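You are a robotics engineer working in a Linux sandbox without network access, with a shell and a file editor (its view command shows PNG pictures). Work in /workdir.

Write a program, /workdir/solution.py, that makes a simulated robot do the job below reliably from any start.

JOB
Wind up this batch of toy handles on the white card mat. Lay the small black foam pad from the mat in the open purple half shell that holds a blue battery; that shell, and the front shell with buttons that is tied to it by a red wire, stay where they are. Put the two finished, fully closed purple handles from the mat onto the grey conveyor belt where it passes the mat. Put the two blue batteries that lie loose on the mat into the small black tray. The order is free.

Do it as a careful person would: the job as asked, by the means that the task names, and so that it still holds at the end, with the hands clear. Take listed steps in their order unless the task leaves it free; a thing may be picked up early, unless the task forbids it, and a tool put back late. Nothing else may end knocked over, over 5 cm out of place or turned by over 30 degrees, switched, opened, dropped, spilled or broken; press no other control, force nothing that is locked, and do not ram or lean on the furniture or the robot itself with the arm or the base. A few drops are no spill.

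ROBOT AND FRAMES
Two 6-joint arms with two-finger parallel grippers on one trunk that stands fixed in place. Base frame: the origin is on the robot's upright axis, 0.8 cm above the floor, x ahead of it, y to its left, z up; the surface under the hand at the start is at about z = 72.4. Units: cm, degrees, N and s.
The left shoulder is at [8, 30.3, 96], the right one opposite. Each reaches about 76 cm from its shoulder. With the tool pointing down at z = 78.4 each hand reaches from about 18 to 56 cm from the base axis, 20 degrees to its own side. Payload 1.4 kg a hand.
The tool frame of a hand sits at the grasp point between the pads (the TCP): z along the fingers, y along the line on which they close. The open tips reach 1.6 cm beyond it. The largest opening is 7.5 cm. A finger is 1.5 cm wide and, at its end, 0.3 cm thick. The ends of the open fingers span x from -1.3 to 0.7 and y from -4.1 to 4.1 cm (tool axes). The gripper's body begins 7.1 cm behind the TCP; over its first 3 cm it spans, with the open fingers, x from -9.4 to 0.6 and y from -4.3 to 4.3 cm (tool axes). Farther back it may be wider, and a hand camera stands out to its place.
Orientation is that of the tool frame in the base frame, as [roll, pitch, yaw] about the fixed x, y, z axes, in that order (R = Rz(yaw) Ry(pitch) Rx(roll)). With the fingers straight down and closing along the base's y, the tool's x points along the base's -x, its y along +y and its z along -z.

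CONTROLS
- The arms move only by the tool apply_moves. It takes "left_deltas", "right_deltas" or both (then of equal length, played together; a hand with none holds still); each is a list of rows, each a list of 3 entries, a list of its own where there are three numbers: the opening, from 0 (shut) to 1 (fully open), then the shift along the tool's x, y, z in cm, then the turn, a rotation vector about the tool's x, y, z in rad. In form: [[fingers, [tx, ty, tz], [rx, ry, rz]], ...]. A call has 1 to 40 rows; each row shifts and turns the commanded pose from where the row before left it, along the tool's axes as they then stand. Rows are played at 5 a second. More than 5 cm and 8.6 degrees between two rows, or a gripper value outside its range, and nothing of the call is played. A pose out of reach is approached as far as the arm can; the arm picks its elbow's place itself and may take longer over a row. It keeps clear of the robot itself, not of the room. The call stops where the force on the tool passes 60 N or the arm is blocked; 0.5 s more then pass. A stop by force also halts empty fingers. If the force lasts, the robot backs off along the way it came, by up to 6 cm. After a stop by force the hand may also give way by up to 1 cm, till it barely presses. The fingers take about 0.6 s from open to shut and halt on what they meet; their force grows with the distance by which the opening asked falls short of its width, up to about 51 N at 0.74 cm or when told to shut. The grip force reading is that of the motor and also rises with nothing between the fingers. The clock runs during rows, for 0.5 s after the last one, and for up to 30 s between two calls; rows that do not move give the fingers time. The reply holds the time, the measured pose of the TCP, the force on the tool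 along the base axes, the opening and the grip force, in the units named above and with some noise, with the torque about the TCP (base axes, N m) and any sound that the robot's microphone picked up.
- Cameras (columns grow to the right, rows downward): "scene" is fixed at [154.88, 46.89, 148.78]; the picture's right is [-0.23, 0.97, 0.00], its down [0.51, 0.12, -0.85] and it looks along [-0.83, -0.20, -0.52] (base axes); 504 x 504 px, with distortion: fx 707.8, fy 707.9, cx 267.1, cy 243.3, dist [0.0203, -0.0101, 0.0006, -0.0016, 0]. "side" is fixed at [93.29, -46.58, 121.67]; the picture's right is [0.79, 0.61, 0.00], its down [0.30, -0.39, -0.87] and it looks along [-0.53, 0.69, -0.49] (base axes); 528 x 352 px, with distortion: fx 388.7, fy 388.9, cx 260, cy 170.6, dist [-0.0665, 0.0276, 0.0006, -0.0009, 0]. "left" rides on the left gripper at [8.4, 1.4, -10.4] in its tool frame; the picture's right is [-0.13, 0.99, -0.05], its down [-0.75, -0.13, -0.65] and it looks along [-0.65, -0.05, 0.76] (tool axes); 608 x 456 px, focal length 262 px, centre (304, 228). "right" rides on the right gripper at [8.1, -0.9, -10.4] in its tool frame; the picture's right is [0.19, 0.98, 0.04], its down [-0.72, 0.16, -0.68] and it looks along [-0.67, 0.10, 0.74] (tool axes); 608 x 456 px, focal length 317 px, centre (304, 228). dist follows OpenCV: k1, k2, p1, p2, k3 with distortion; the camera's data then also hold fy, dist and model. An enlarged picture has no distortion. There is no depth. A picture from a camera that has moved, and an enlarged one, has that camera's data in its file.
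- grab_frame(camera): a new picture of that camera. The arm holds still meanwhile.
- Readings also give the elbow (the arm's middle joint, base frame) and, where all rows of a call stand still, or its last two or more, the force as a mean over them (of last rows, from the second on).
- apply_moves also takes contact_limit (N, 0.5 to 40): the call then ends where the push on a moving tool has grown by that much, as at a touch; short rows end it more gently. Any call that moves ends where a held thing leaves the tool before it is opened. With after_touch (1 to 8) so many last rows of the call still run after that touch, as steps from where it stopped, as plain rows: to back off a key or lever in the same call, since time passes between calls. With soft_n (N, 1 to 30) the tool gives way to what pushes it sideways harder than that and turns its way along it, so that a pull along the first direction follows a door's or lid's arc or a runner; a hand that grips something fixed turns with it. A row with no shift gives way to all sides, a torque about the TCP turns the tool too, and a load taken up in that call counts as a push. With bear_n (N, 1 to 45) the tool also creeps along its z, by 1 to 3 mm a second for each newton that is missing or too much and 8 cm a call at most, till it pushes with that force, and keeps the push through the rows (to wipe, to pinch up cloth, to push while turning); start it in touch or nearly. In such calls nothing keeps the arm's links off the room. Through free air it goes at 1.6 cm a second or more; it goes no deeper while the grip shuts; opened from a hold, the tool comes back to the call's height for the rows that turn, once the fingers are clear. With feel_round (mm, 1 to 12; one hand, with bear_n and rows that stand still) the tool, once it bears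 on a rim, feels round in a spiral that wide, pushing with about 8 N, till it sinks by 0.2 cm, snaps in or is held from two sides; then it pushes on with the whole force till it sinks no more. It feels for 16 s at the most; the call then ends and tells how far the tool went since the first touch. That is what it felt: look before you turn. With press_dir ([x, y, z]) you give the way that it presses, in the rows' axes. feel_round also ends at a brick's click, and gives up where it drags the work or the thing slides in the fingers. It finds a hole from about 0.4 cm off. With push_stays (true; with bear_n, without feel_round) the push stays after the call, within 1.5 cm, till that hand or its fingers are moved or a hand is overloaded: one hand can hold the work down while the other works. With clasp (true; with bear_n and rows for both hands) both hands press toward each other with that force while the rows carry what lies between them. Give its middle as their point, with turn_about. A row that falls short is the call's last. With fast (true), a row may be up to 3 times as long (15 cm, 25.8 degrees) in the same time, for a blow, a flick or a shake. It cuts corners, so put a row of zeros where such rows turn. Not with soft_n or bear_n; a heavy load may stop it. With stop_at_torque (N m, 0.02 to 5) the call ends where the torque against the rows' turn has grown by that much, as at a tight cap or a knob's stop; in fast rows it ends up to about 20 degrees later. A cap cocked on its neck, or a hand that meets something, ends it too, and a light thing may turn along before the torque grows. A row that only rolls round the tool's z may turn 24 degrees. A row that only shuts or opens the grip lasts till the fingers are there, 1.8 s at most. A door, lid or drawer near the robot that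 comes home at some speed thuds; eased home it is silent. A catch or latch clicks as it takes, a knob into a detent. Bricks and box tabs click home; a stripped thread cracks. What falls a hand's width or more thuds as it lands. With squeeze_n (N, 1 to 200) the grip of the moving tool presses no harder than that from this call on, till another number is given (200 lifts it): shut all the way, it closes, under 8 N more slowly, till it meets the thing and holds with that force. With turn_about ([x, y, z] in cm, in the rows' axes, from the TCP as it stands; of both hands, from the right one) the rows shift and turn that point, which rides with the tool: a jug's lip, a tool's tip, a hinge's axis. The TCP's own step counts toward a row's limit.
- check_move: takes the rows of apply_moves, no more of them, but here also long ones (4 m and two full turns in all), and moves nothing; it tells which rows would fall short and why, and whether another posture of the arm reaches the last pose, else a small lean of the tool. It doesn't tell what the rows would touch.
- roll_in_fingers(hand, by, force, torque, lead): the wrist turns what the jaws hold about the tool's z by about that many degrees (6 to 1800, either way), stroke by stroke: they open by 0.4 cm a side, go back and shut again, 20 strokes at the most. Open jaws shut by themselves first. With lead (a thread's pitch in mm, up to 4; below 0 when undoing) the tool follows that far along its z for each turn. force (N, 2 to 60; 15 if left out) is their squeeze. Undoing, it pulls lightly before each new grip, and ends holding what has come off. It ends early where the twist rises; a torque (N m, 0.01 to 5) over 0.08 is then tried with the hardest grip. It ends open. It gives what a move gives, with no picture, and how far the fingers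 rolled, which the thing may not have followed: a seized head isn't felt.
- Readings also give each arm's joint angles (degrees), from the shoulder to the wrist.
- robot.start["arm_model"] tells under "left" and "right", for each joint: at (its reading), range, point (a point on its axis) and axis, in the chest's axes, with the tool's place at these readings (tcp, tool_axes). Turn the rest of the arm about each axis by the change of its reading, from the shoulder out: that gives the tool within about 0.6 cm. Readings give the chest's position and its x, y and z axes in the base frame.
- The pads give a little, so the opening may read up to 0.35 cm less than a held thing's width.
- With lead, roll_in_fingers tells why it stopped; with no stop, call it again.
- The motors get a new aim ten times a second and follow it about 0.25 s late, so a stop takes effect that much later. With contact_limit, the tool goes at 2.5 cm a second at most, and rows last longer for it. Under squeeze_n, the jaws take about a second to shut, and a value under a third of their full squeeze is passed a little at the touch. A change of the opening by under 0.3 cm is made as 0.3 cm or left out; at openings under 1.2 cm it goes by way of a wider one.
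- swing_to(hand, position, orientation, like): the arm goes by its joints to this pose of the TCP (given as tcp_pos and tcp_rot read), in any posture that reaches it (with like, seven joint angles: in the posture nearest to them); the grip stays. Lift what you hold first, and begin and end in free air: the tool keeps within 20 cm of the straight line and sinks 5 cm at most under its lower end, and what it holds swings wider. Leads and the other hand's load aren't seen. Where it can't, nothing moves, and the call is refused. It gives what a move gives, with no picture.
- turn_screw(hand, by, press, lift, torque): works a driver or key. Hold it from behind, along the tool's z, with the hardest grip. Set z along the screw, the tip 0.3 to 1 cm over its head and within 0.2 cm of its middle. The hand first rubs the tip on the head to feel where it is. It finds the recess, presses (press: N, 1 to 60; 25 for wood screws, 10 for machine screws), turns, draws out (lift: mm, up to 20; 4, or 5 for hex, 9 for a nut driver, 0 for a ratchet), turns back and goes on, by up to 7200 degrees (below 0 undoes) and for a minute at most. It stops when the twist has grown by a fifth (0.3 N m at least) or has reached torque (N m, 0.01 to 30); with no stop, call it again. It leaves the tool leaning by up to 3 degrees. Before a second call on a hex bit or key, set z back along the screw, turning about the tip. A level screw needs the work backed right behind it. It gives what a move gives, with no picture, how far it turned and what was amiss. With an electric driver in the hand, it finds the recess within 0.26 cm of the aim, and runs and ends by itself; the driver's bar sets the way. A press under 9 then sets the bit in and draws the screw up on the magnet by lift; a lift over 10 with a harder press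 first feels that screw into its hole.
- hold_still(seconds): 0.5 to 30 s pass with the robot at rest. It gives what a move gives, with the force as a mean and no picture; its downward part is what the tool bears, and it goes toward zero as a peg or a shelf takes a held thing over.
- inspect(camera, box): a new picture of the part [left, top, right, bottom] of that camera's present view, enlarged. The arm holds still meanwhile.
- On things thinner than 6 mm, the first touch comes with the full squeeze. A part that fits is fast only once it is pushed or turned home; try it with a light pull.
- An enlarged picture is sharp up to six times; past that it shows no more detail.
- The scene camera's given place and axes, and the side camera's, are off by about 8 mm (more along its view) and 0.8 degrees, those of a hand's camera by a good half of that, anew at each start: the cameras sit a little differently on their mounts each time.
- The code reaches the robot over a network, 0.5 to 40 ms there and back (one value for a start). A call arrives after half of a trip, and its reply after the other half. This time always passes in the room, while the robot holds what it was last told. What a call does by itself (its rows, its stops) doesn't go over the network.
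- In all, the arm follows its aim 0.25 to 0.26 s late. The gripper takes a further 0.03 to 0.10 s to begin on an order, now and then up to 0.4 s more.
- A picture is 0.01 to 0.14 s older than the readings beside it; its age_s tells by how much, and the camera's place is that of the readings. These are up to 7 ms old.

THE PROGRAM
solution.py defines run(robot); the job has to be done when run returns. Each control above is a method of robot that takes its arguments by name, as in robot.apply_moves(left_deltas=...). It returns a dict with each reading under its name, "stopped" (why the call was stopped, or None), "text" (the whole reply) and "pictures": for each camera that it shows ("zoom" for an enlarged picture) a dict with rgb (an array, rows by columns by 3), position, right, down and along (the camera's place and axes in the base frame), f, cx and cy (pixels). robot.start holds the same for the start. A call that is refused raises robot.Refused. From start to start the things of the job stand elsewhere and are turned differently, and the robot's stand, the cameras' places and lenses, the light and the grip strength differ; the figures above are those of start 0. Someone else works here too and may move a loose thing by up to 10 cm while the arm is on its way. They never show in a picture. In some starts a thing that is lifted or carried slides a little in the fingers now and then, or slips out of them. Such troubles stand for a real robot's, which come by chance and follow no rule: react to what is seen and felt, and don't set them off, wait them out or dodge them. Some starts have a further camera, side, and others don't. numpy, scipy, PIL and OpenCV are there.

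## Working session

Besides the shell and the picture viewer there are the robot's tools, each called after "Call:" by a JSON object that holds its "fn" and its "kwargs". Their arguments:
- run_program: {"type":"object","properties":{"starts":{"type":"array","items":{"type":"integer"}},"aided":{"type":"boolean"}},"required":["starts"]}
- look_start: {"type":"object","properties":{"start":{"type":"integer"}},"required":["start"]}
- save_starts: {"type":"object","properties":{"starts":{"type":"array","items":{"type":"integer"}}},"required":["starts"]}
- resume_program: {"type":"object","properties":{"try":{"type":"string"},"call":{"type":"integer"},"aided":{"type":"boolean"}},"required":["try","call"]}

Start 0 reads:
clock: 0.0
left_tcp_pos: [32.8, 35.27, 91.73]
left_tcp_rot: [179.5, 0.3, 179.4]
left_contact_force: [-0.1, 1.4, 0.0]
left_ft_torque: [-0.01, -0.03, -0.01]
left_width: 7.5
left_gripper_force: 0.0
left_joint angles: [-9.3, 10.9, 0.0, 107.0, 61.7, 90.5, -9.9]
left_elbow: [12.89, 31.11, 121.9]
right_tcp_pos: [27.18, 0.38, 91.79]
right_tcp_rot: [179.4, -0.1, -179.8]
right_contact_force: [-0.3, -0.2, 0.1]
right_ft_torque: [0.03, 0.01, 0.01]
right_width: 7.5
right_gripper_force: 0.0
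right_joint angles: [49.7, 28.4, 0.0, 83.1, 68.1, 89.5, 49.5]
right_elbow: [15.42, -18.9, 119.22]
chest position: [0.01, -0.0, 96.01]
chest axes: [[1.0, 0.0, 0.0], [0.0, 1.0, 0.0], [0.0, 0.0, 1.0]]
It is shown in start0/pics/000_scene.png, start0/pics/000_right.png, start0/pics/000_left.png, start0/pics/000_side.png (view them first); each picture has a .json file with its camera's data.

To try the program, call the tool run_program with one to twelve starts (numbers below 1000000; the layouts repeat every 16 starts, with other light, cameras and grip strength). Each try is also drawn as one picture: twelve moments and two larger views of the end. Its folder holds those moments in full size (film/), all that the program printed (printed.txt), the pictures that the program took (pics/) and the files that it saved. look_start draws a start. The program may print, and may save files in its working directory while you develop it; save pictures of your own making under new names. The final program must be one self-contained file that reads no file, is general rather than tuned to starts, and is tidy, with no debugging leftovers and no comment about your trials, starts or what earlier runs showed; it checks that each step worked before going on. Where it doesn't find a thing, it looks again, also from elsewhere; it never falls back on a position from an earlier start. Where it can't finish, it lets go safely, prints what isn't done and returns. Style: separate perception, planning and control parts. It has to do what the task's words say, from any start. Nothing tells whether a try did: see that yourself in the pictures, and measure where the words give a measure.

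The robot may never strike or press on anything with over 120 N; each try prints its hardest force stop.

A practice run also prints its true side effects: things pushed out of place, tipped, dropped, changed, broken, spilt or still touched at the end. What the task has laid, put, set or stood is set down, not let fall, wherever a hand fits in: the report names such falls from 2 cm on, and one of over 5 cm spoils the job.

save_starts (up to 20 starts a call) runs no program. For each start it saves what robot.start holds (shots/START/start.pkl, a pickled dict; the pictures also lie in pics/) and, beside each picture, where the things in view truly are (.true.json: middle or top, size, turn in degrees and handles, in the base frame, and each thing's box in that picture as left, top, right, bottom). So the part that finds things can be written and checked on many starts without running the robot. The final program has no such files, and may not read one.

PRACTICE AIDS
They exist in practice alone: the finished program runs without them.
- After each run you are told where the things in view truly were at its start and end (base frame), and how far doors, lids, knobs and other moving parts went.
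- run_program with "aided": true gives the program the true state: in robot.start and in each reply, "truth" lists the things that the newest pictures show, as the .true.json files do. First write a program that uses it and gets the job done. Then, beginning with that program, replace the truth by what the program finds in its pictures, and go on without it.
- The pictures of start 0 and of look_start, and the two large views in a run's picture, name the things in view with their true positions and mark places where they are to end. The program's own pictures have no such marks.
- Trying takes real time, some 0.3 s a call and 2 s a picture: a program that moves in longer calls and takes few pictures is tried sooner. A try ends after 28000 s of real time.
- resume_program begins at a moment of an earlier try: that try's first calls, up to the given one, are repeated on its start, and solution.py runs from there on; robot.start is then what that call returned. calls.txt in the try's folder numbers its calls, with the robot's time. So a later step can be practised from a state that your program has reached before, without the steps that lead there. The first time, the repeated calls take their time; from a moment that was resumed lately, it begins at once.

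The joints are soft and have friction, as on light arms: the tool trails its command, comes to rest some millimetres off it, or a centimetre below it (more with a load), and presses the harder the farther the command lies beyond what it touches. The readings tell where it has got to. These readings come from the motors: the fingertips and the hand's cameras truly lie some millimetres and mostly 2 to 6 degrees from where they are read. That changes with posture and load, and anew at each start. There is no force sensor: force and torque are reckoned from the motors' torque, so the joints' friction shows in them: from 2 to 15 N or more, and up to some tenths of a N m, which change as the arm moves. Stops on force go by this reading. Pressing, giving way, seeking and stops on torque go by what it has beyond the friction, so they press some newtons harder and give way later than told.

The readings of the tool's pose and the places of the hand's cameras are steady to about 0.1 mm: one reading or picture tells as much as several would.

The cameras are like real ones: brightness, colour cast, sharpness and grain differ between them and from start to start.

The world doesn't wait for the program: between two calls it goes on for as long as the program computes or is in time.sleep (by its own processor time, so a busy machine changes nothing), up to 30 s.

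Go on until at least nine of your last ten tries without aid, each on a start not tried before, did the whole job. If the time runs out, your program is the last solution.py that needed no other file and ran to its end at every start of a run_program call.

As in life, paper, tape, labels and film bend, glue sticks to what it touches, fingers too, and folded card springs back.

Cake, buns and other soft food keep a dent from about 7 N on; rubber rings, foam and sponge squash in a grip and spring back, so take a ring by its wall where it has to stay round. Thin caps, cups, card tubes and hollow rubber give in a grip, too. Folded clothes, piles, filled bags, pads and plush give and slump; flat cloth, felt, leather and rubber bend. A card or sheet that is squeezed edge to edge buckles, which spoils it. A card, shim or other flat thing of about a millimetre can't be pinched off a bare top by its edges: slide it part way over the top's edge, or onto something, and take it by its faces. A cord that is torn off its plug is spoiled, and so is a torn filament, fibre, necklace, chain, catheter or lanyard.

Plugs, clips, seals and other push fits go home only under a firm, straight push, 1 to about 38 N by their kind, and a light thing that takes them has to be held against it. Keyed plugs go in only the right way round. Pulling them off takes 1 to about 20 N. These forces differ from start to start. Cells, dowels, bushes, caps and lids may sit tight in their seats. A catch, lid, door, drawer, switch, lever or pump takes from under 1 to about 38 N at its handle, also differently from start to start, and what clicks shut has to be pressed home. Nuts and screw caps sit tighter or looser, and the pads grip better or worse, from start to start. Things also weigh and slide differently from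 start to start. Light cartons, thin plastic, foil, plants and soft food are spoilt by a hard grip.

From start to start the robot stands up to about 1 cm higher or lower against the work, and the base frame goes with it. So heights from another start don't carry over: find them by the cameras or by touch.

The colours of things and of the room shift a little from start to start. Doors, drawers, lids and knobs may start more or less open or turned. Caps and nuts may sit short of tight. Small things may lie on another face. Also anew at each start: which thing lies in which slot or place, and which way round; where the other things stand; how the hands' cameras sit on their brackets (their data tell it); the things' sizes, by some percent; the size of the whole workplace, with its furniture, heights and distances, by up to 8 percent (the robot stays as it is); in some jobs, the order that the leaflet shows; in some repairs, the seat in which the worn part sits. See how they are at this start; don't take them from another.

```bash
cd /workdir && ls -laR . | head -50 && cat start0/pics/*.json; nproc; free -g; python3 -c "import cv2, scipy, numpy; print(cv2.__version__, scipy.__version__, numpy.__version__)"; pip list 2>/dev/null
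```

```text
.:
total 16
drwxr-xr-x  4 agent agent 4096 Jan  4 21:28 .
drwxr-xr-x 22 root  root  4096 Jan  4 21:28 ..
drwxr-xr-x  2 agent agent 4096 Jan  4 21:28 pics
drwxr-xr-x  3 agent agent 4096 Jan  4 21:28 start0

./pics:
total 8
drwxr-xr-x 2 agent agent 4096 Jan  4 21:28 .
drwxr-xr-x 4 agent agent 4096 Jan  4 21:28 ..

./start0:
total 12
drwxr-xr-x 3 agent agent 4096 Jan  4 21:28 .
drwxr-xr-x 4 agent agent 4096 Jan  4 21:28 ..
drwxr-xr-x 2 agent agent 4096 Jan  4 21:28 pics

./start0/pics:
total 1452
drwxr-xr-x 2 agent agent   4096 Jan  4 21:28 .
drwxr-xr-x 3 agent agent   4096 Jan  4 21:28 ..
-rw-r--r-- 1 agent agent    195 Jan  1  1970 000_left.json
-rw-r--r-- 1 agent agent 441691 Jan  1  1970 000_left.png
-rw-r--r-- 1 agent agent    195 Jan  1  1970 000_right.json
-rw-r--r-- 1 agent agent 393905 Jan  1  1970 000_right.png
-rw-r--r-- 1 agent agent    276 Jan  1  1970 000_scene.json
-rw-r--r-- 1 agent agent 347210 Jan  1  1970 000_scene.png
-rw-r--r-- 1 agent agent    275 Jan  1  1970 000_side.json
-rw-r--r-- 1 agent agent 273397 Jan  1  1970 000_side.png
{"position": [24.31, 36.7, 102.16], "right": [0.1442, 0.9879, 0.0571], "down": [0.7406, -0.146, 0.6559], "along": [0.6563, -0.0522, -0.7526], "f": 262.5, "cx": 304.0, "cy": 228.0, "age_s": 0.105}{"position": [19.07, -0.59, 102.21], "right": [-0.19, 0.9814, -0.0267], "down": [0.7191, 0.1577, 0.6768], "along": [0.6685, 0.1094, -0.7357], "f": 317.1, "cx": 304.0, "cy": 228.0, "age_s": 0.126}{"position": [154.88, 46.89, 148.78], "right": [-0.2318, 0.9728, 0.0], "down": [0.5086, 0.1212, -0.8524], "along": [-0.8292, -0.1976, -0.5228], "f": 707.8, "cx": 267.1, "cy": 243.3, "fy": 707.9, "dist": [0.0203, -0.0101, 0.0006, -0.0016, 0], "model": "radial", "age_s": 0.135}{"position": [93.29, -46.58, 121.67], "right": [0.7889,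 0.6146, 0.0], "down": [0.3032, -0.3893, -0.8698], "along": [-0.5345, 0.6861, -0.4934], "f": 388.7, "cx": 260.0, "cy": 170.6, "fy": 388.9, "dist": [-0.0665, 0.0276, 0.0006, -0.0009, 0], "model": "radial", "age_s": 0.102}2
               total        used        free      shared  buff/cache   available
Mem:               3           0           3           0           0           3
Swap:              0           0           0
4.12.0 1.16.1 2.3.5
```

View /workdir/start0/pics/000_scene.png

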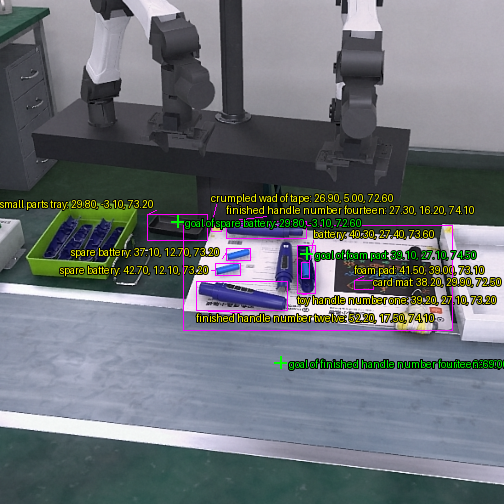

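View /workdir/start0/pics/000_right.png

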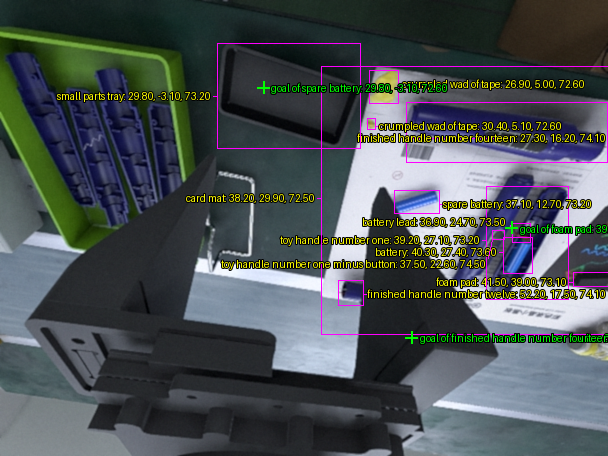

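View /workdir/start0/pics/000_left.png

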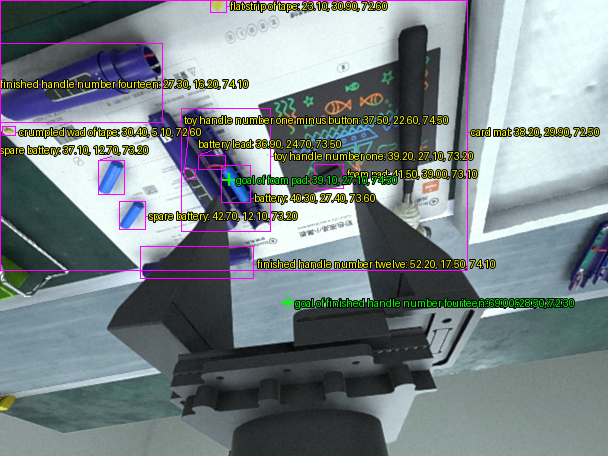

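View /workdir/start0/pics/000_side.png

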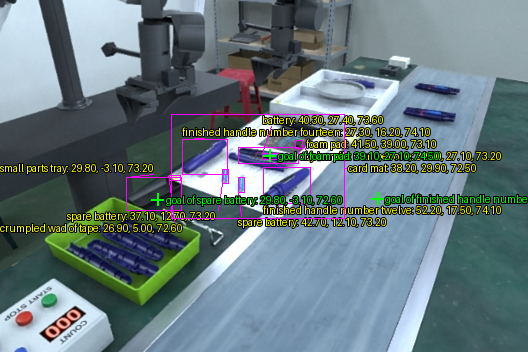

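Call:
{"fn": "save_starts", "kwargs": {"starts": [0,1,2,3,4,5,6,7,8,9,10,11,12,13,14,15,16,17,18,19]}}

```text
shots/0: start.pkl, pics/000_scene.true.json, pics/000_right.true.json, pics/000_left.true.json, pics/000_side.true.json
shots/1: start.pkl, pics/000_scene.true.json, pics/000_right.true.json, pics/000_left.true.json, pics/000_side.true.json
shots/2: start.pkl, pics/000_scene.true.json, pics/000_right.true.json, pics/000_left.true.json, pics/000_side.true.json
shots/3: start.pkl, pics/000_scene.true.json, pics/000_right.true.json, pics/000_left.true.json, pics/000_side.true.json
shots/4: start.pkl, pics/000_scene.true.json, pics/000_right.true.json, pics/000_left.true.json, pics/000_side.true.json
shots/5: start.pkl, pics/000_scene.true.json, pics/000_right.true.json, pics/000_left.true.json, pics/000_side.true.json
shots/6: start.pkl, pics/000_scene.true.json, pics/000_right.true.json, pics/000_left.true.json, pics/000_side.true.json
shots/7: start.pkl, pics/000_scene.true.json, pics/000_right.true.json, pics/000_left.true.json, pics/000_side.true.json
shots/8: start.pkl, pics/000_scene.true.json, pics/000_right.true.json, pics/000_left.true.json, pics/000_side.true.json
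shots/9: start.pkl, pics/000_scene.true.json, pics/000_right.true.json, pics/000_left.true.json, pics/000_side.true.json
shots/10: start.pkl, pics/000_scene.true.json, pics/000_right.true.json, pics/000_left.true.json, pics/000_side.true.json
shots/11: start.pkl, pics/000_scene.true.json, pics/000_right.true.json, pics/000_left.true.json, pics/000_side.true.json
shots/12: start.pkl, pics/000_scene.true.json, pics/000_right.true.json, pics/000_left.true.json, pics/000_side.true.json
shots/13: start.pkl, pics/000_scene.true.json, pics/000_right.true.json, pics/000_left.true.json, pics/000_side.true.json
shots/14: start.pkl, pics/000_scene.true.json, pics/000_right.true.json, pics/000_left.true.json, pics/000_side.true.json
shots/15: start.pkl, pics/000_scene.true.json, pics/000_right.true.json, pics/000_left.true.json, pics/000_side.true.json
shots/16: start.pkl, pics/000_scene.true.json, pics/000_right.true.json, pics/000_left.true.json, pics/000_side.true.json
shots/17: start.pkl, pics/000_scene.true.json, pics/000_right.true.json, pics/000_left.true.json, pics/000_side.true.json
shots/18: start.pkl, pics/000_scene.true.json, pics/000_right.true.json, pics/000_left.true.json, pics/000_side.true.json
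shots/19: start.pkl, pics/000_scene.true.json, pics/000_right.true.json, pics/000_left.true.json, pics/000_side.true.json
```

```bash
cd /workdir && ls -R shots/0 && for f in shots/0/pics/*.true.json; do echo $f; cat $f; echo; done; python3 -c "
import pickle
s=pickle.load(open('shots/0/start.pkl','rb'))
for k,v in s.items():
    if k=='pictures':
        for c,p in v.items(): print(c,{a:(b if a!='rgb' else b.shape) for a,b in p.items()})
    else: print(k,repr(v))
"
```

```text
shots/0:
pics
start.pkl

shots/0/pics:
000_left.json
000_left.png
000_left.true.json
000_right.json
000_right.png
000_right.true.json
000_scene.json
000_scene.png
000_scene.true.json
000_side.json
000_side.png
000_side.true.json
shots/0/pics/000_left.true.json
{"time_s": 0.0, "things": [{"name": "foam pad", "centre": [41.5, 39.0, 73.1], "corners": [[42.7, 37.7, 73.3], [41.5, 40.7, 73.3], [40.2, 40.2, 72.8], [41.5, 37.2, 72.8]], "top_z": 73.5, "box": [314, 164, 343, 188]}, {"name": "toy handle number one", "centre": [39.2, 27.1, 73.2], "size": [3.6, 16.4, 1.8], "yaw": -76.0, "tilt": 2, "foot_top_z": [72.0, 74.5], "box": [181, 108, 270, 231]}, {"name": "finished handle number twelve", "centre": [52.2, 17.5, 74.1], "size": [3.6, 17.2, 3.5], "yaw": 180.0, "tilt": 2, "foot_top_z": [72.0, 76.3], "box": [140, 246, 253, 278]}, {"name": "conveyor belt", "top": [69.0, 28.5, 72.3], "size": [56.3, 26.3], "yaw": -85.0}, {"name": "finished handle number fourteen", "centre": [27.3, 16.2, 74.1], "size": [3.6, 17.2, 3.5], "yaw": 7.0, "tilt": 2, "foot_top_z": [72.0, 76.3], "box": [0, 43, 162, 122]}, {"name": "spare battery", "centre": [37.1, 12.7, 73.2], "size": [1.3, 4.8, 1.3], "yaw": 40.0, "tilt": 0, "foot_top_z": [72.5, 73.8], "box": [98, 160, 124, 194]}, {"name": "small parts tray", "top": [29.8, -3.1, 72.6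], "size": [4.7, 10.6], "yaw": 178.0}, {"name": "spare battery", "centre": [42.7, 12.1, 73.2], "size": [1.3, 4.8, 1.3], "yaw": 38.0, "tilt": 0, "foot_top_z": [72.5, 73.8], "box": [119, 201, 145, 229]}, {"name": "small parts tray", "centre": [29.8, -3.1, 73.2], "size": [6.0, 11.9, 1.7], "yaw": 178.0, "tilt": 0, "foot_top_z": [72.4, 74.1]}, {"name": "crumpled wad of tape", "centre": [26.9, 5.0, 72.6], "size": [2.5, 1.7, 0.1], "yaw": -10.0, "tilt": 0, "foot_top_z": [72.5, 72.7]}, {"name": "crumpled wad of tape", "centre": [30.4, 5.1, 72.6], "size": [1.0, 0.5, 0.2], "yaw": -123.0, "tilt": 0, "foot_top_z": [72.5, 72.8], "box": [2, 126, 15, 135]}, {"name": "card mat", "top": [38.2, 29.9, 72.5], "size": [46.0, 29.1], "yaw": -83.0, "box": [0, 0, 467, 270]}, {"name": "battery", "centre": [40.3, 27.4, 73.6], "size": [1.3, 4.8, 1.3], "yaw": -76.0, "tilt": 2, "foot_top_z": [72.8, 74.3], "box": [221, 165, 250, 202]}, {"name": "battery lead", "centre": [36.9, 24.7, 73.5], "corners": [[37.9, 26.7, 73.8], [37.6, 26.7, 73.8], [36.6, 22.5, 73.2], [36.6, 22.5, 73.2]], "top_z": 74.3, "box": [198, 155, 225, 169]}, {"name": "toy handle number one minus button", "centre": [37.5, 22.6, 74.5], "handles": [[37.5, 22.6, 74.6]], "moves": "slides", "axis": [0.0, 0.0, -1.0], "now": -0.0, "shut_open": [0.0, 0.1], "box": [184, 169, 195, 179]}, {"name": "flat strip of tape", "centre": [23.1, 30.9, 72.6], "size": [1.4, 0.8, 0.1], "yaw": -53.0, "tilt": 0, "foot_top_z": [72.5, 72.6], "box": [210, 0, 226, 12]}]}
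shots/0/pics/000_right.true.json
{"time_s": 0.0, "things": [{"name": "foam pad", "centre": [41.5, 39.0, 73.1], "corners": [[42.7, 37.7, 73.3], [41.5, 40.7, 73.3], [40.2, 40.2, 72.8], [41.5, 37.2, 72.8]], "top_z": 73.5, "box": [573, 272, 608, 286]}, {"name": "toy handle number one", "centre": [39.2, 27.1, 73.2], "size": [3.6, 16.4, 1.8], "yaw": -76.0, "tilt": 2, "foot_top_z": [72.0, 74.5], "box": [486, 186, 568, 299]}, {"name": "finished handle number twelve", "centre": [52.2, 17.5, 74.1], "size": [3.6, 17.2, 3.5], "yaw": 180.0, "tilt": 2, "foot_top_z": [72.0, 76.3], "box": [338, 280, 363, 305]}, {"name": "conveyor belt", "top": [69.0, 28.5, 72.3], "size": [56.3, 26.3], "yaw": -85.0}, {"name": "finished handle number fourteen", "centre": [27.3, 16.2, 74.1], "size": [3.6, 17.2, 3.5], "yaw": 7.0, "tilt": 2, "foot_top_z": [72.0, 76.3], "box": [406, 102, 607, 162]}, {"name": "spare battery", "centre": [37.1, 12.7, 73.2], "size": [1.3, 4.8, 1.3], "yaw": 40.0, "tilt": 0, "foot_top_z": [72.5, 73.8], "box": [394, 190, 439, 213]}, {"name": "small parts tray", "top": [29.8, -3.1, 72.6], "size": [4.7, 10.6], "yaw": 178.0}, {"name": "spare battery", "centre": [42.7, 12.1, 73.2], "size": [1.3, 4.8, 1.3], "yaw": 38.0, "tilt": 0, "foot_top_z": [72.5, 73.8]}, {"name": "small parts tray", "centre": [29.8, -3.1, 73.2], "size": [6.0, 11.9, 1.7], "yaw": 178.0, "tilt": 0, "foot_top_z": [72.4, 74.1], "box": [217, 43, 360, 148]}, {"name": "crumpled wad of tape", "centre": [26.9, 5.0, 72.6], "size": [2.5, 1.7, 0.1], "yaw": -10.0, "tilt": 0, "foot_top_z": [72.5, 72.7], "box": [369, 70, 398, 103]}, {"name": "crumpled wad of tape", "centre": [30.4, 5.1, 72.6], "size": [1.0, 0.5, 0.2], "yaw": -123.0, "tilt": 0, "foot_top_z": [72.5, 72.8], "box": [367, 118, 375, 129]}, {"name": "card mat", "top": [38.2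, 29.9, 72.5], "size": [46.0, 29.1], "yaw": -83.0, "box": [321, 66, 608, 334]}, {"name": "battery", "centre": [40.3, 27.4, 73.6], "size": [1.3, 4.8, 1.3], "yaw": -76.0, "tilt": 2, "foot_top_z": [72.8, 74.3], "box": [503, 237, 532, 273]}, {"name": "battery lead", "centre": [36.9, 24.7, 73.5], "corners": [[37.9, 26.7, 73.8], [37.6, 26.7, 73.8], [36.6, 22.5, 73.2], [36.6, 22.5, 73.2]], "top_z": 74.3, "box": [512, 223, 530, 242]}, {"name": "toy handle number one minus button", "centre": [37.5, 22.6, 74.5], "handles": [[37.5, 22.6, 74.6]], "moves": "slides", "axis": [0.0, 0.0, -1.0], "now": -0.0, "shut_open": [0.0, 0.1], "box": [492, 230, 504, 239]}, {"name": "flat strip of tape", "centre": [23.1, 30.9, 72.6], "size": [1.4, 0.8, 0.1], "yaw": -53.0, "tilt": 0, "foot_top_z": [72.5, 72.6]}]}
shots/0/pics/000_scene.true.json
{"time_s": 0.0, "things": [{"name": "foam pad", "centre": [41.5, 39.0, 73.1], "corners": [[42.7, 37.7, 73.3], [41.5, 40.7, 73.3], [40.2, 40.2, 72.8], [41.5, 37.2, 72.8]], "top_z": 73.5, "box": [354, 280, 373, 289]}, {"name": "toy handle number one", "centre": [39.2, 27.1, 73.2], "size": [3.6, 16.4, 1.8], "yaw": -76.0, "tilt": 2, "foot_top_z": [72.0, 74.5], "box": [297, 245, 315, 293]}, {"name": "finished handle number twelve", "centre": [52.2, 17.5, 74.1], "size": [3.6, 17.2, 3.5], "yaw": 180.0, "tilt": 2, "foot_top_z": [72.0, 76.3], "box": [196, 281, 287, 310]}, {"name": "conveyor belt", "top": [69.0, 28.5, 72.3], "size": [56.3, 26.3], "yaw": -85.0}, {"name": "finished handle number fourteen", "centre": [27.3, 16.2, 74.1], "size": [3.6, 17.2, 3.5], "yaw": 7.0, "tilt": 2, "foot_top_z": [72.0, 76.3], "box": [226, 221, 306, 238]}, {"name": "spare battery", "centre": [37.1, 12.7, 73.2], "size": [1.3, 4.8, 1.3], "yaw": 40.0, "tilt": 0, "foot_top_z": [72.5, 73.8],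 "box": [226, 248, 250, 260]}, {"name": "small parts tray", "top": [29.8, -3.1, 72.6], "size": [4.7, 10.6], "yaw": 178.0}, {"name": "spare battery", "centre": [42.7, 12.1, 73.2], "size": [1.3, 4.8, 1.3], "yaw": 38.0, "tilt": 0, "foot_top_z": [72.5, 73.8], "box": [215, 263, 240, 275]}, {"name": "small parts tray", "centre": [29.8, -3.1, 73.2], "size": [6.0, 11.9, 1.7], "yaw": 178.0, "tilt": 0, "foot_top_z": [72.4, 74.1], "box": [147, 214, 207, 240]}, {"name": "crumpled wad of tape", "centre": [26.9, 5.0, 72.6], "size": [2.5, 1.7, 0.1], "yaw": -10.0, "tilt": 0, "foot_top_z": [72.5, 72.7], "box": [211, 225, 221, 231]}, {"name": "crumpled wad of tape", "centre": [30.4, 5.1, 72.6], "size": [1.0, 0.5, 0.2], "yaw": -123.0, "tilt": 0, "foot_top_z": [72.5, 72.8]}, {"name": "card mat", "top": [38.2, 29.9, 72.5], "size": [46.0, 29.1], "yaw": -83.0, "box": [183, 225, 452, 330]}, {"name": "battery", "centre": [40.3, 27.4, 73.6], "size": [1.3, 4.8, 1.3], "yaw": -76.0, "tilt": 2, "foot_top_z": [72.8, 74.3], "box": [301, 262, 309, 278]}, {"name": "battery lead", "centre": [36.9, 24.7, 73.5], "corners": [[37.9, 26.7, 73.8], [37.6, 26.7, 73.8], [36.6, 22.5, 73.2], [36.6, 22.5, 73.2]], "top_z": 74.3}, {"name": "toy handle number one minus button", "centre": [37.5, 22.6, 74.5], "handles": [[37.5, 22.6, 74.6]], "moves": "slides", "axis": [0.0, 0.0, -1.0], "now": -0.0, "shut_open": [0.0, 0.1]}, {"name": "flat strip of tape", "centre": [23.1, 30.9, 72.6], "size": [1.4, 0.8, 0.1], "yaw": -53.0, "tilt": 0, "foot_top_z": [72.5, 72.6]}]}
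shots/0/pics/000_side.true.json
{"time_s": 0.0, "things": [{"name": "foam pad", "centre": [41.5, 39.0, 73.1], "corners": [[42.7, 37.7, 73.3], [41.5, 40.7, 73.3], [40.2, 40.2, 72.8], [41.5, 37.2, 72.8]], "top_z": 73.5, "box": [295, 140, 302, 148]}, {"name": "toy handle number one", "centre": [39.2, 27.1, 73.2], "size": [3.6, 16.4, 1.8], "yaw": -76.0, "tilt": 2, "foot_top_z": [72.0, 74.5], "box": [238, 147, 298, 163]}, {"name": "finished handle number twelve", "centre": [52.2, 17.5, 74.1], "size": [3.6, 17.2, 3.5], "yaw": 180.0, "tilt": 2, "foot_top_z": [72.0, 76.3], "box": [263, 167, 310, 203]}, {"name": "conveyor belt", "top": [69.0, 28.5, 72.3], "size": [56.3, 26.3], "yaw": -85.0}, {"name": "finished handle number fourteen", "centre": [27.3, 16.2, 74.1], "size": [3.6, 17.2, 3.5], "yaw": 7.0, "tilt": 2, "foot_top_z": [72.0, 76.3], "box": [182, 139, 227, 174]}, {"name": "spare battery", "centre": [37.1, 12.7, 73.2], "size": [1.3, 4.8, 1.3], "yaw": 40.0, "tilt": 0, "foot_top_z": [72.5, 73.8], "box": [222, 169, 228, 183]}, {"name": "small parts tray", "top": [29.8, -3.1, 72.6], "size": [4.7, 10.6], "yaw": 178.0}, {"name": "spare battery", "centre": [42.7, 12.1, 73.2], "size": [1.3, 4.8, 1.3], "yaw": 38.0, "tilt": 0, "foot_top_z": [72.5, 73.8], "box": [238, 177, 244, 192]}, {"name": "small parts tray", "centre": [29.8, -3.1, 73.2], "size": [6.0, 11.9, 1.7], "yaw": 178.0, "tilt": 0, "foot_top_z": [72.4, 74.1], "box": [126, 177, 181, 210]}, {"name": "crumpled wad of tape", "centre": [26.9, 5.0, 72.6], "size": [2.5, 1.7, 0.1], "yaw": -10.0, "tilt": 0, "foot_top_z": [72.5, 72.7], "box": [169, 175, 180, 180]}, {"name": "crumpled wad of tape", "centre": [30.4, 5.1, 72.6], "size": [1.0, 0.5, 0.2], "yaw": -123.0, "tilt": 0, "foot_top_z": [72.5, 72.8]}, {"name": "card mat", "top": [38.2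, 29.9, 72.5], "size": [46.0, 29.1], "yaw": -83.0, "box": [171, 114, 344, 218]}, {"name": "battery", "centre": [40.3, 27.4, 73.6], "size": [1.3, 4.8, 1.3], "yaw": -76.0, "tilt": 2, "foot_top_z": [72.8, 74.3], "box": [262, 153, 281, 159]}, {"name": "battery lead", "centre": [36.9, 24.7, 73.5], "corners": [[37.9, 26.7, 73.8], [37.6, 26.7, 73.8], [36.6, 22.5, 73.2], [36.6, 22.5, 73.2]], "top_z": 74.3}, {"name": "toy handle number one minus button", "centre": [37.5, 22.6, 74.5], "handles": [[37.5, 22.6, 74.6]], "moves": "slides", "axis": [0.0, 0.0, -1.0], "now": -0.0, "shut_open": [0.0, 0.1]}, {"name": "flat strip of tape", "centre": [23.1, 30.9, 72.6], "size": [1.4, 0.8, 0.1], "yaw": -53.0, "tilt": 0, "foot_top_z": [72.5, 72.6]}]}
stopped None
text 'clock: 0.0\nleft_tcp_pos: [32.8, 35.27, 91.73]\nleft_tcp_rot: [179.5, 0.3, 179.4]\nleft_contact_force: [-0.1, 1.4, 0.0]\nleft_ft_torque: [-0.01, -0.03, -0.01]\nleft_width: 7.5\nleft_gripper_force: 0.0\nleft_joint angles: [-9.3, 10.9, 0.0, 107.0, 61.7, 90.5, -9.9]\nleft_elbow: [12.89, 31.11, 121.9]\nright_tcp_pos: [27.18, 0.38, 91.79]\nright_tcp_rot: [179.4, -0.1, -179.8]\nright_contact_force: [-0.3, -0.2, 0.1]\nright_ft_torque: [0.03, 0.01, 0.01]\nright_width: 7.5\nright_gripper_force: 0.0\nright_joint angles: [49.7, 28.4, 0.0, 83.1, 68.1, 89.5, 49.5]\nright_elbow: [15.42, -18.9, 119.22]\nchest position: [0.01, -0.0, 96.01]\nchest axes: [[1.0, 0.0, 0.0], [0.0, 1.0, 0.0], [0.0, 0.0, 1.0]]'
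clock 0.0
left_tcp_pos [32.8, 35.27, 91.73]
left_tcp_rot [179.5, 0.3, 179.4]
left_contact_force [-0.1, 1.4, 0.0]
left_ft_torque [-0.01, -0.03, -0.01]
left_width 7.5
left_gripper_force 0.0
left_joint angles [-9.3, 10.9, 0.0, 107.0, 61.7, 90.5, -9.9]
left_elbow [12.89, 31.11, 121.9]
right_tcp_pos [27.18, 0.38, 91.79]
right_tcp_rot [179.4, -0.1, -179.8]
right_contact_force [-0.3, -0.2, 0.1]
right_ft_torque [0.03, 0.01, 0.01]
right_width 7.5
right_gripper_force 0.0
right_joint angles [49.7, 28.4, 0.0, 83.1, 68.1, 89.5, 49.5]
right_elbow [15.42, -18.9, 119.22]
chest position [0.01, -0.0, 96.01]
chest axes [[1.0, 0.0, 0.0], [0.0, 1.0, 0.0], [0.0, 0.0, 1.0]]
scene {'position': array([154.88,  46.89, 148.78]), 'right': array([-0.2318,  0.9728,  0.    ]), 'down': array([ 0.5086,  0.1212, -0.8524]), 'along': array([-0.8292, -0.1976, -0.5228]), 'f': 707.8, 'cx': 267.1, 'cy': 243.3, 'fy': 707.9, 'dist': array([ 0.0203, -0.0101,  0.0006, -0.0016,  0.    ]), 'model': 'radial', 'age_s': 0.135, 'rgb': (504, 504, 3)}
right {'position': array([ 19.07,  -0.59, 102.21]), 'right': array([-0.19  ,  0.9814, -0.0267]), 'down': array([0.7191, 0.1577, 0.6768]), 'along': array([ 0.6685,  0.1094, -0.7357]), 'f': 317.1, 'cx': 304.0, 'cy': 228.0, 'age_s': 0.126, 'rgb': (456, 608, 3)}
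left {'position': array([ 24.31,  36.7 , 102.16]), 'right': array([0.1442, 0.9879, 0.0571]), 'down': array([ 0.7406, -0.146 ,  0.6559]), 'along': array([ 0.6563, -0.0522, -0.7526]), 'f': 262.5, 'cx': 304.0, 'cy': 228.0, 'age_s': 0.105, 'rgb': (456, 608, 3)}
side {'position': array([ 93.29, -46.58, 121.67]), 'right': array([0.7889, 0.6146, 0.    ]), 'down': array([ 0.3032, -0.3893, -0.8698]), 'along': array([-0.5345,  0.6861, -0.4934]), 'f': 388.7, 'cx': 260.0, 'cy': 170.6, 'fy': 388.9, 'dist': array([-0.0665,  0.0276,  0.0006, -0.0009,  0.    ]), 'model': 'radial', 'age_s': 0.102, 'rgb': (352, 528, 3)}
arm_model {'left': {'at': [-9.28, 10.9, 0.0, 106.96, 61.74, 90.46, -9.91], 'range': [[-148.0, 173.0], [-88.0, 118.0], [0.0, 0.0], [2.0, 175.0], [-88.0, 88.0], [2.0, 178.0], [-118.0, 118.0]], 'point': [[6.0, 30.0, -4.09], [7.97, 30.32, 0.0], [7.97, 30.32, 0.0], [12.9, 31.13, 25.92], [37.04, 35.07, 19.78], [40.99, 35.72, 12.41], [37.11, 35.11, 8.85]], 'axis': [[0.0, 0.0, -1.0], [-0.1613, 0.9869, 0.0], [0.0, 0.0, 0.0], [-0.1613, 0.9869, 0.0], [-0.1613, 0.9869, 0.0], [0.9869, 0.1613, 0.0069], [-0.0055, -0.0091, 0.9999]], 'slides': [False, False, False, False, False, False, False], 'tcp': [32.79, 35.28, -4.27], 'tool_axes': [[-0.9999, 0.0109, -0.0054], [0.0109, 0.9999, 0.0091], [0.0055, 0.0091, -0.9999]]}, 'right': {'at': [49.71, 28.4, 0.0, 83.12, 68.06, 89.54, 49.53], 'range': [[-148.0, 173.0], [-88.0, 118.0], [0.0, 0.0], [2.0, 175.0], [-88.0, 88.0], [2.0, 178.0], [-118.0, 118.0]], 'point': [[6.0, -30.0, -4.09], [7.29, -28.47, 0.0], [7.29, -28.47, 0.0], [15.41, -18.9, 23.22], [31.57, 0.17, 19.82], [34.16, 3.22, 12.45], [31.61, 0.24, 8.89]], 'axis': [[0.0, 0.0, 1.0], [-0.7628, 0.6467, 0.0], [0.0, 0.0, 0.0], [-0.7628, 0.6467, 0.0], [-0.7628, 0.6467, 0.0], [-0.6467, -0.7627, -0.0074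], [-0.0014, 0.0108, -0.9999]], 'slides': [False, False, False, False, False, False, False], 'tcp': [27.19, 0.37, -4.2], 'tool_axes': [[-1.0, -0.0032, 0.0014], [-0.0032, 0.9999, 0.0108], [-0.0014, 0.0108, -0.9999]]}}
```

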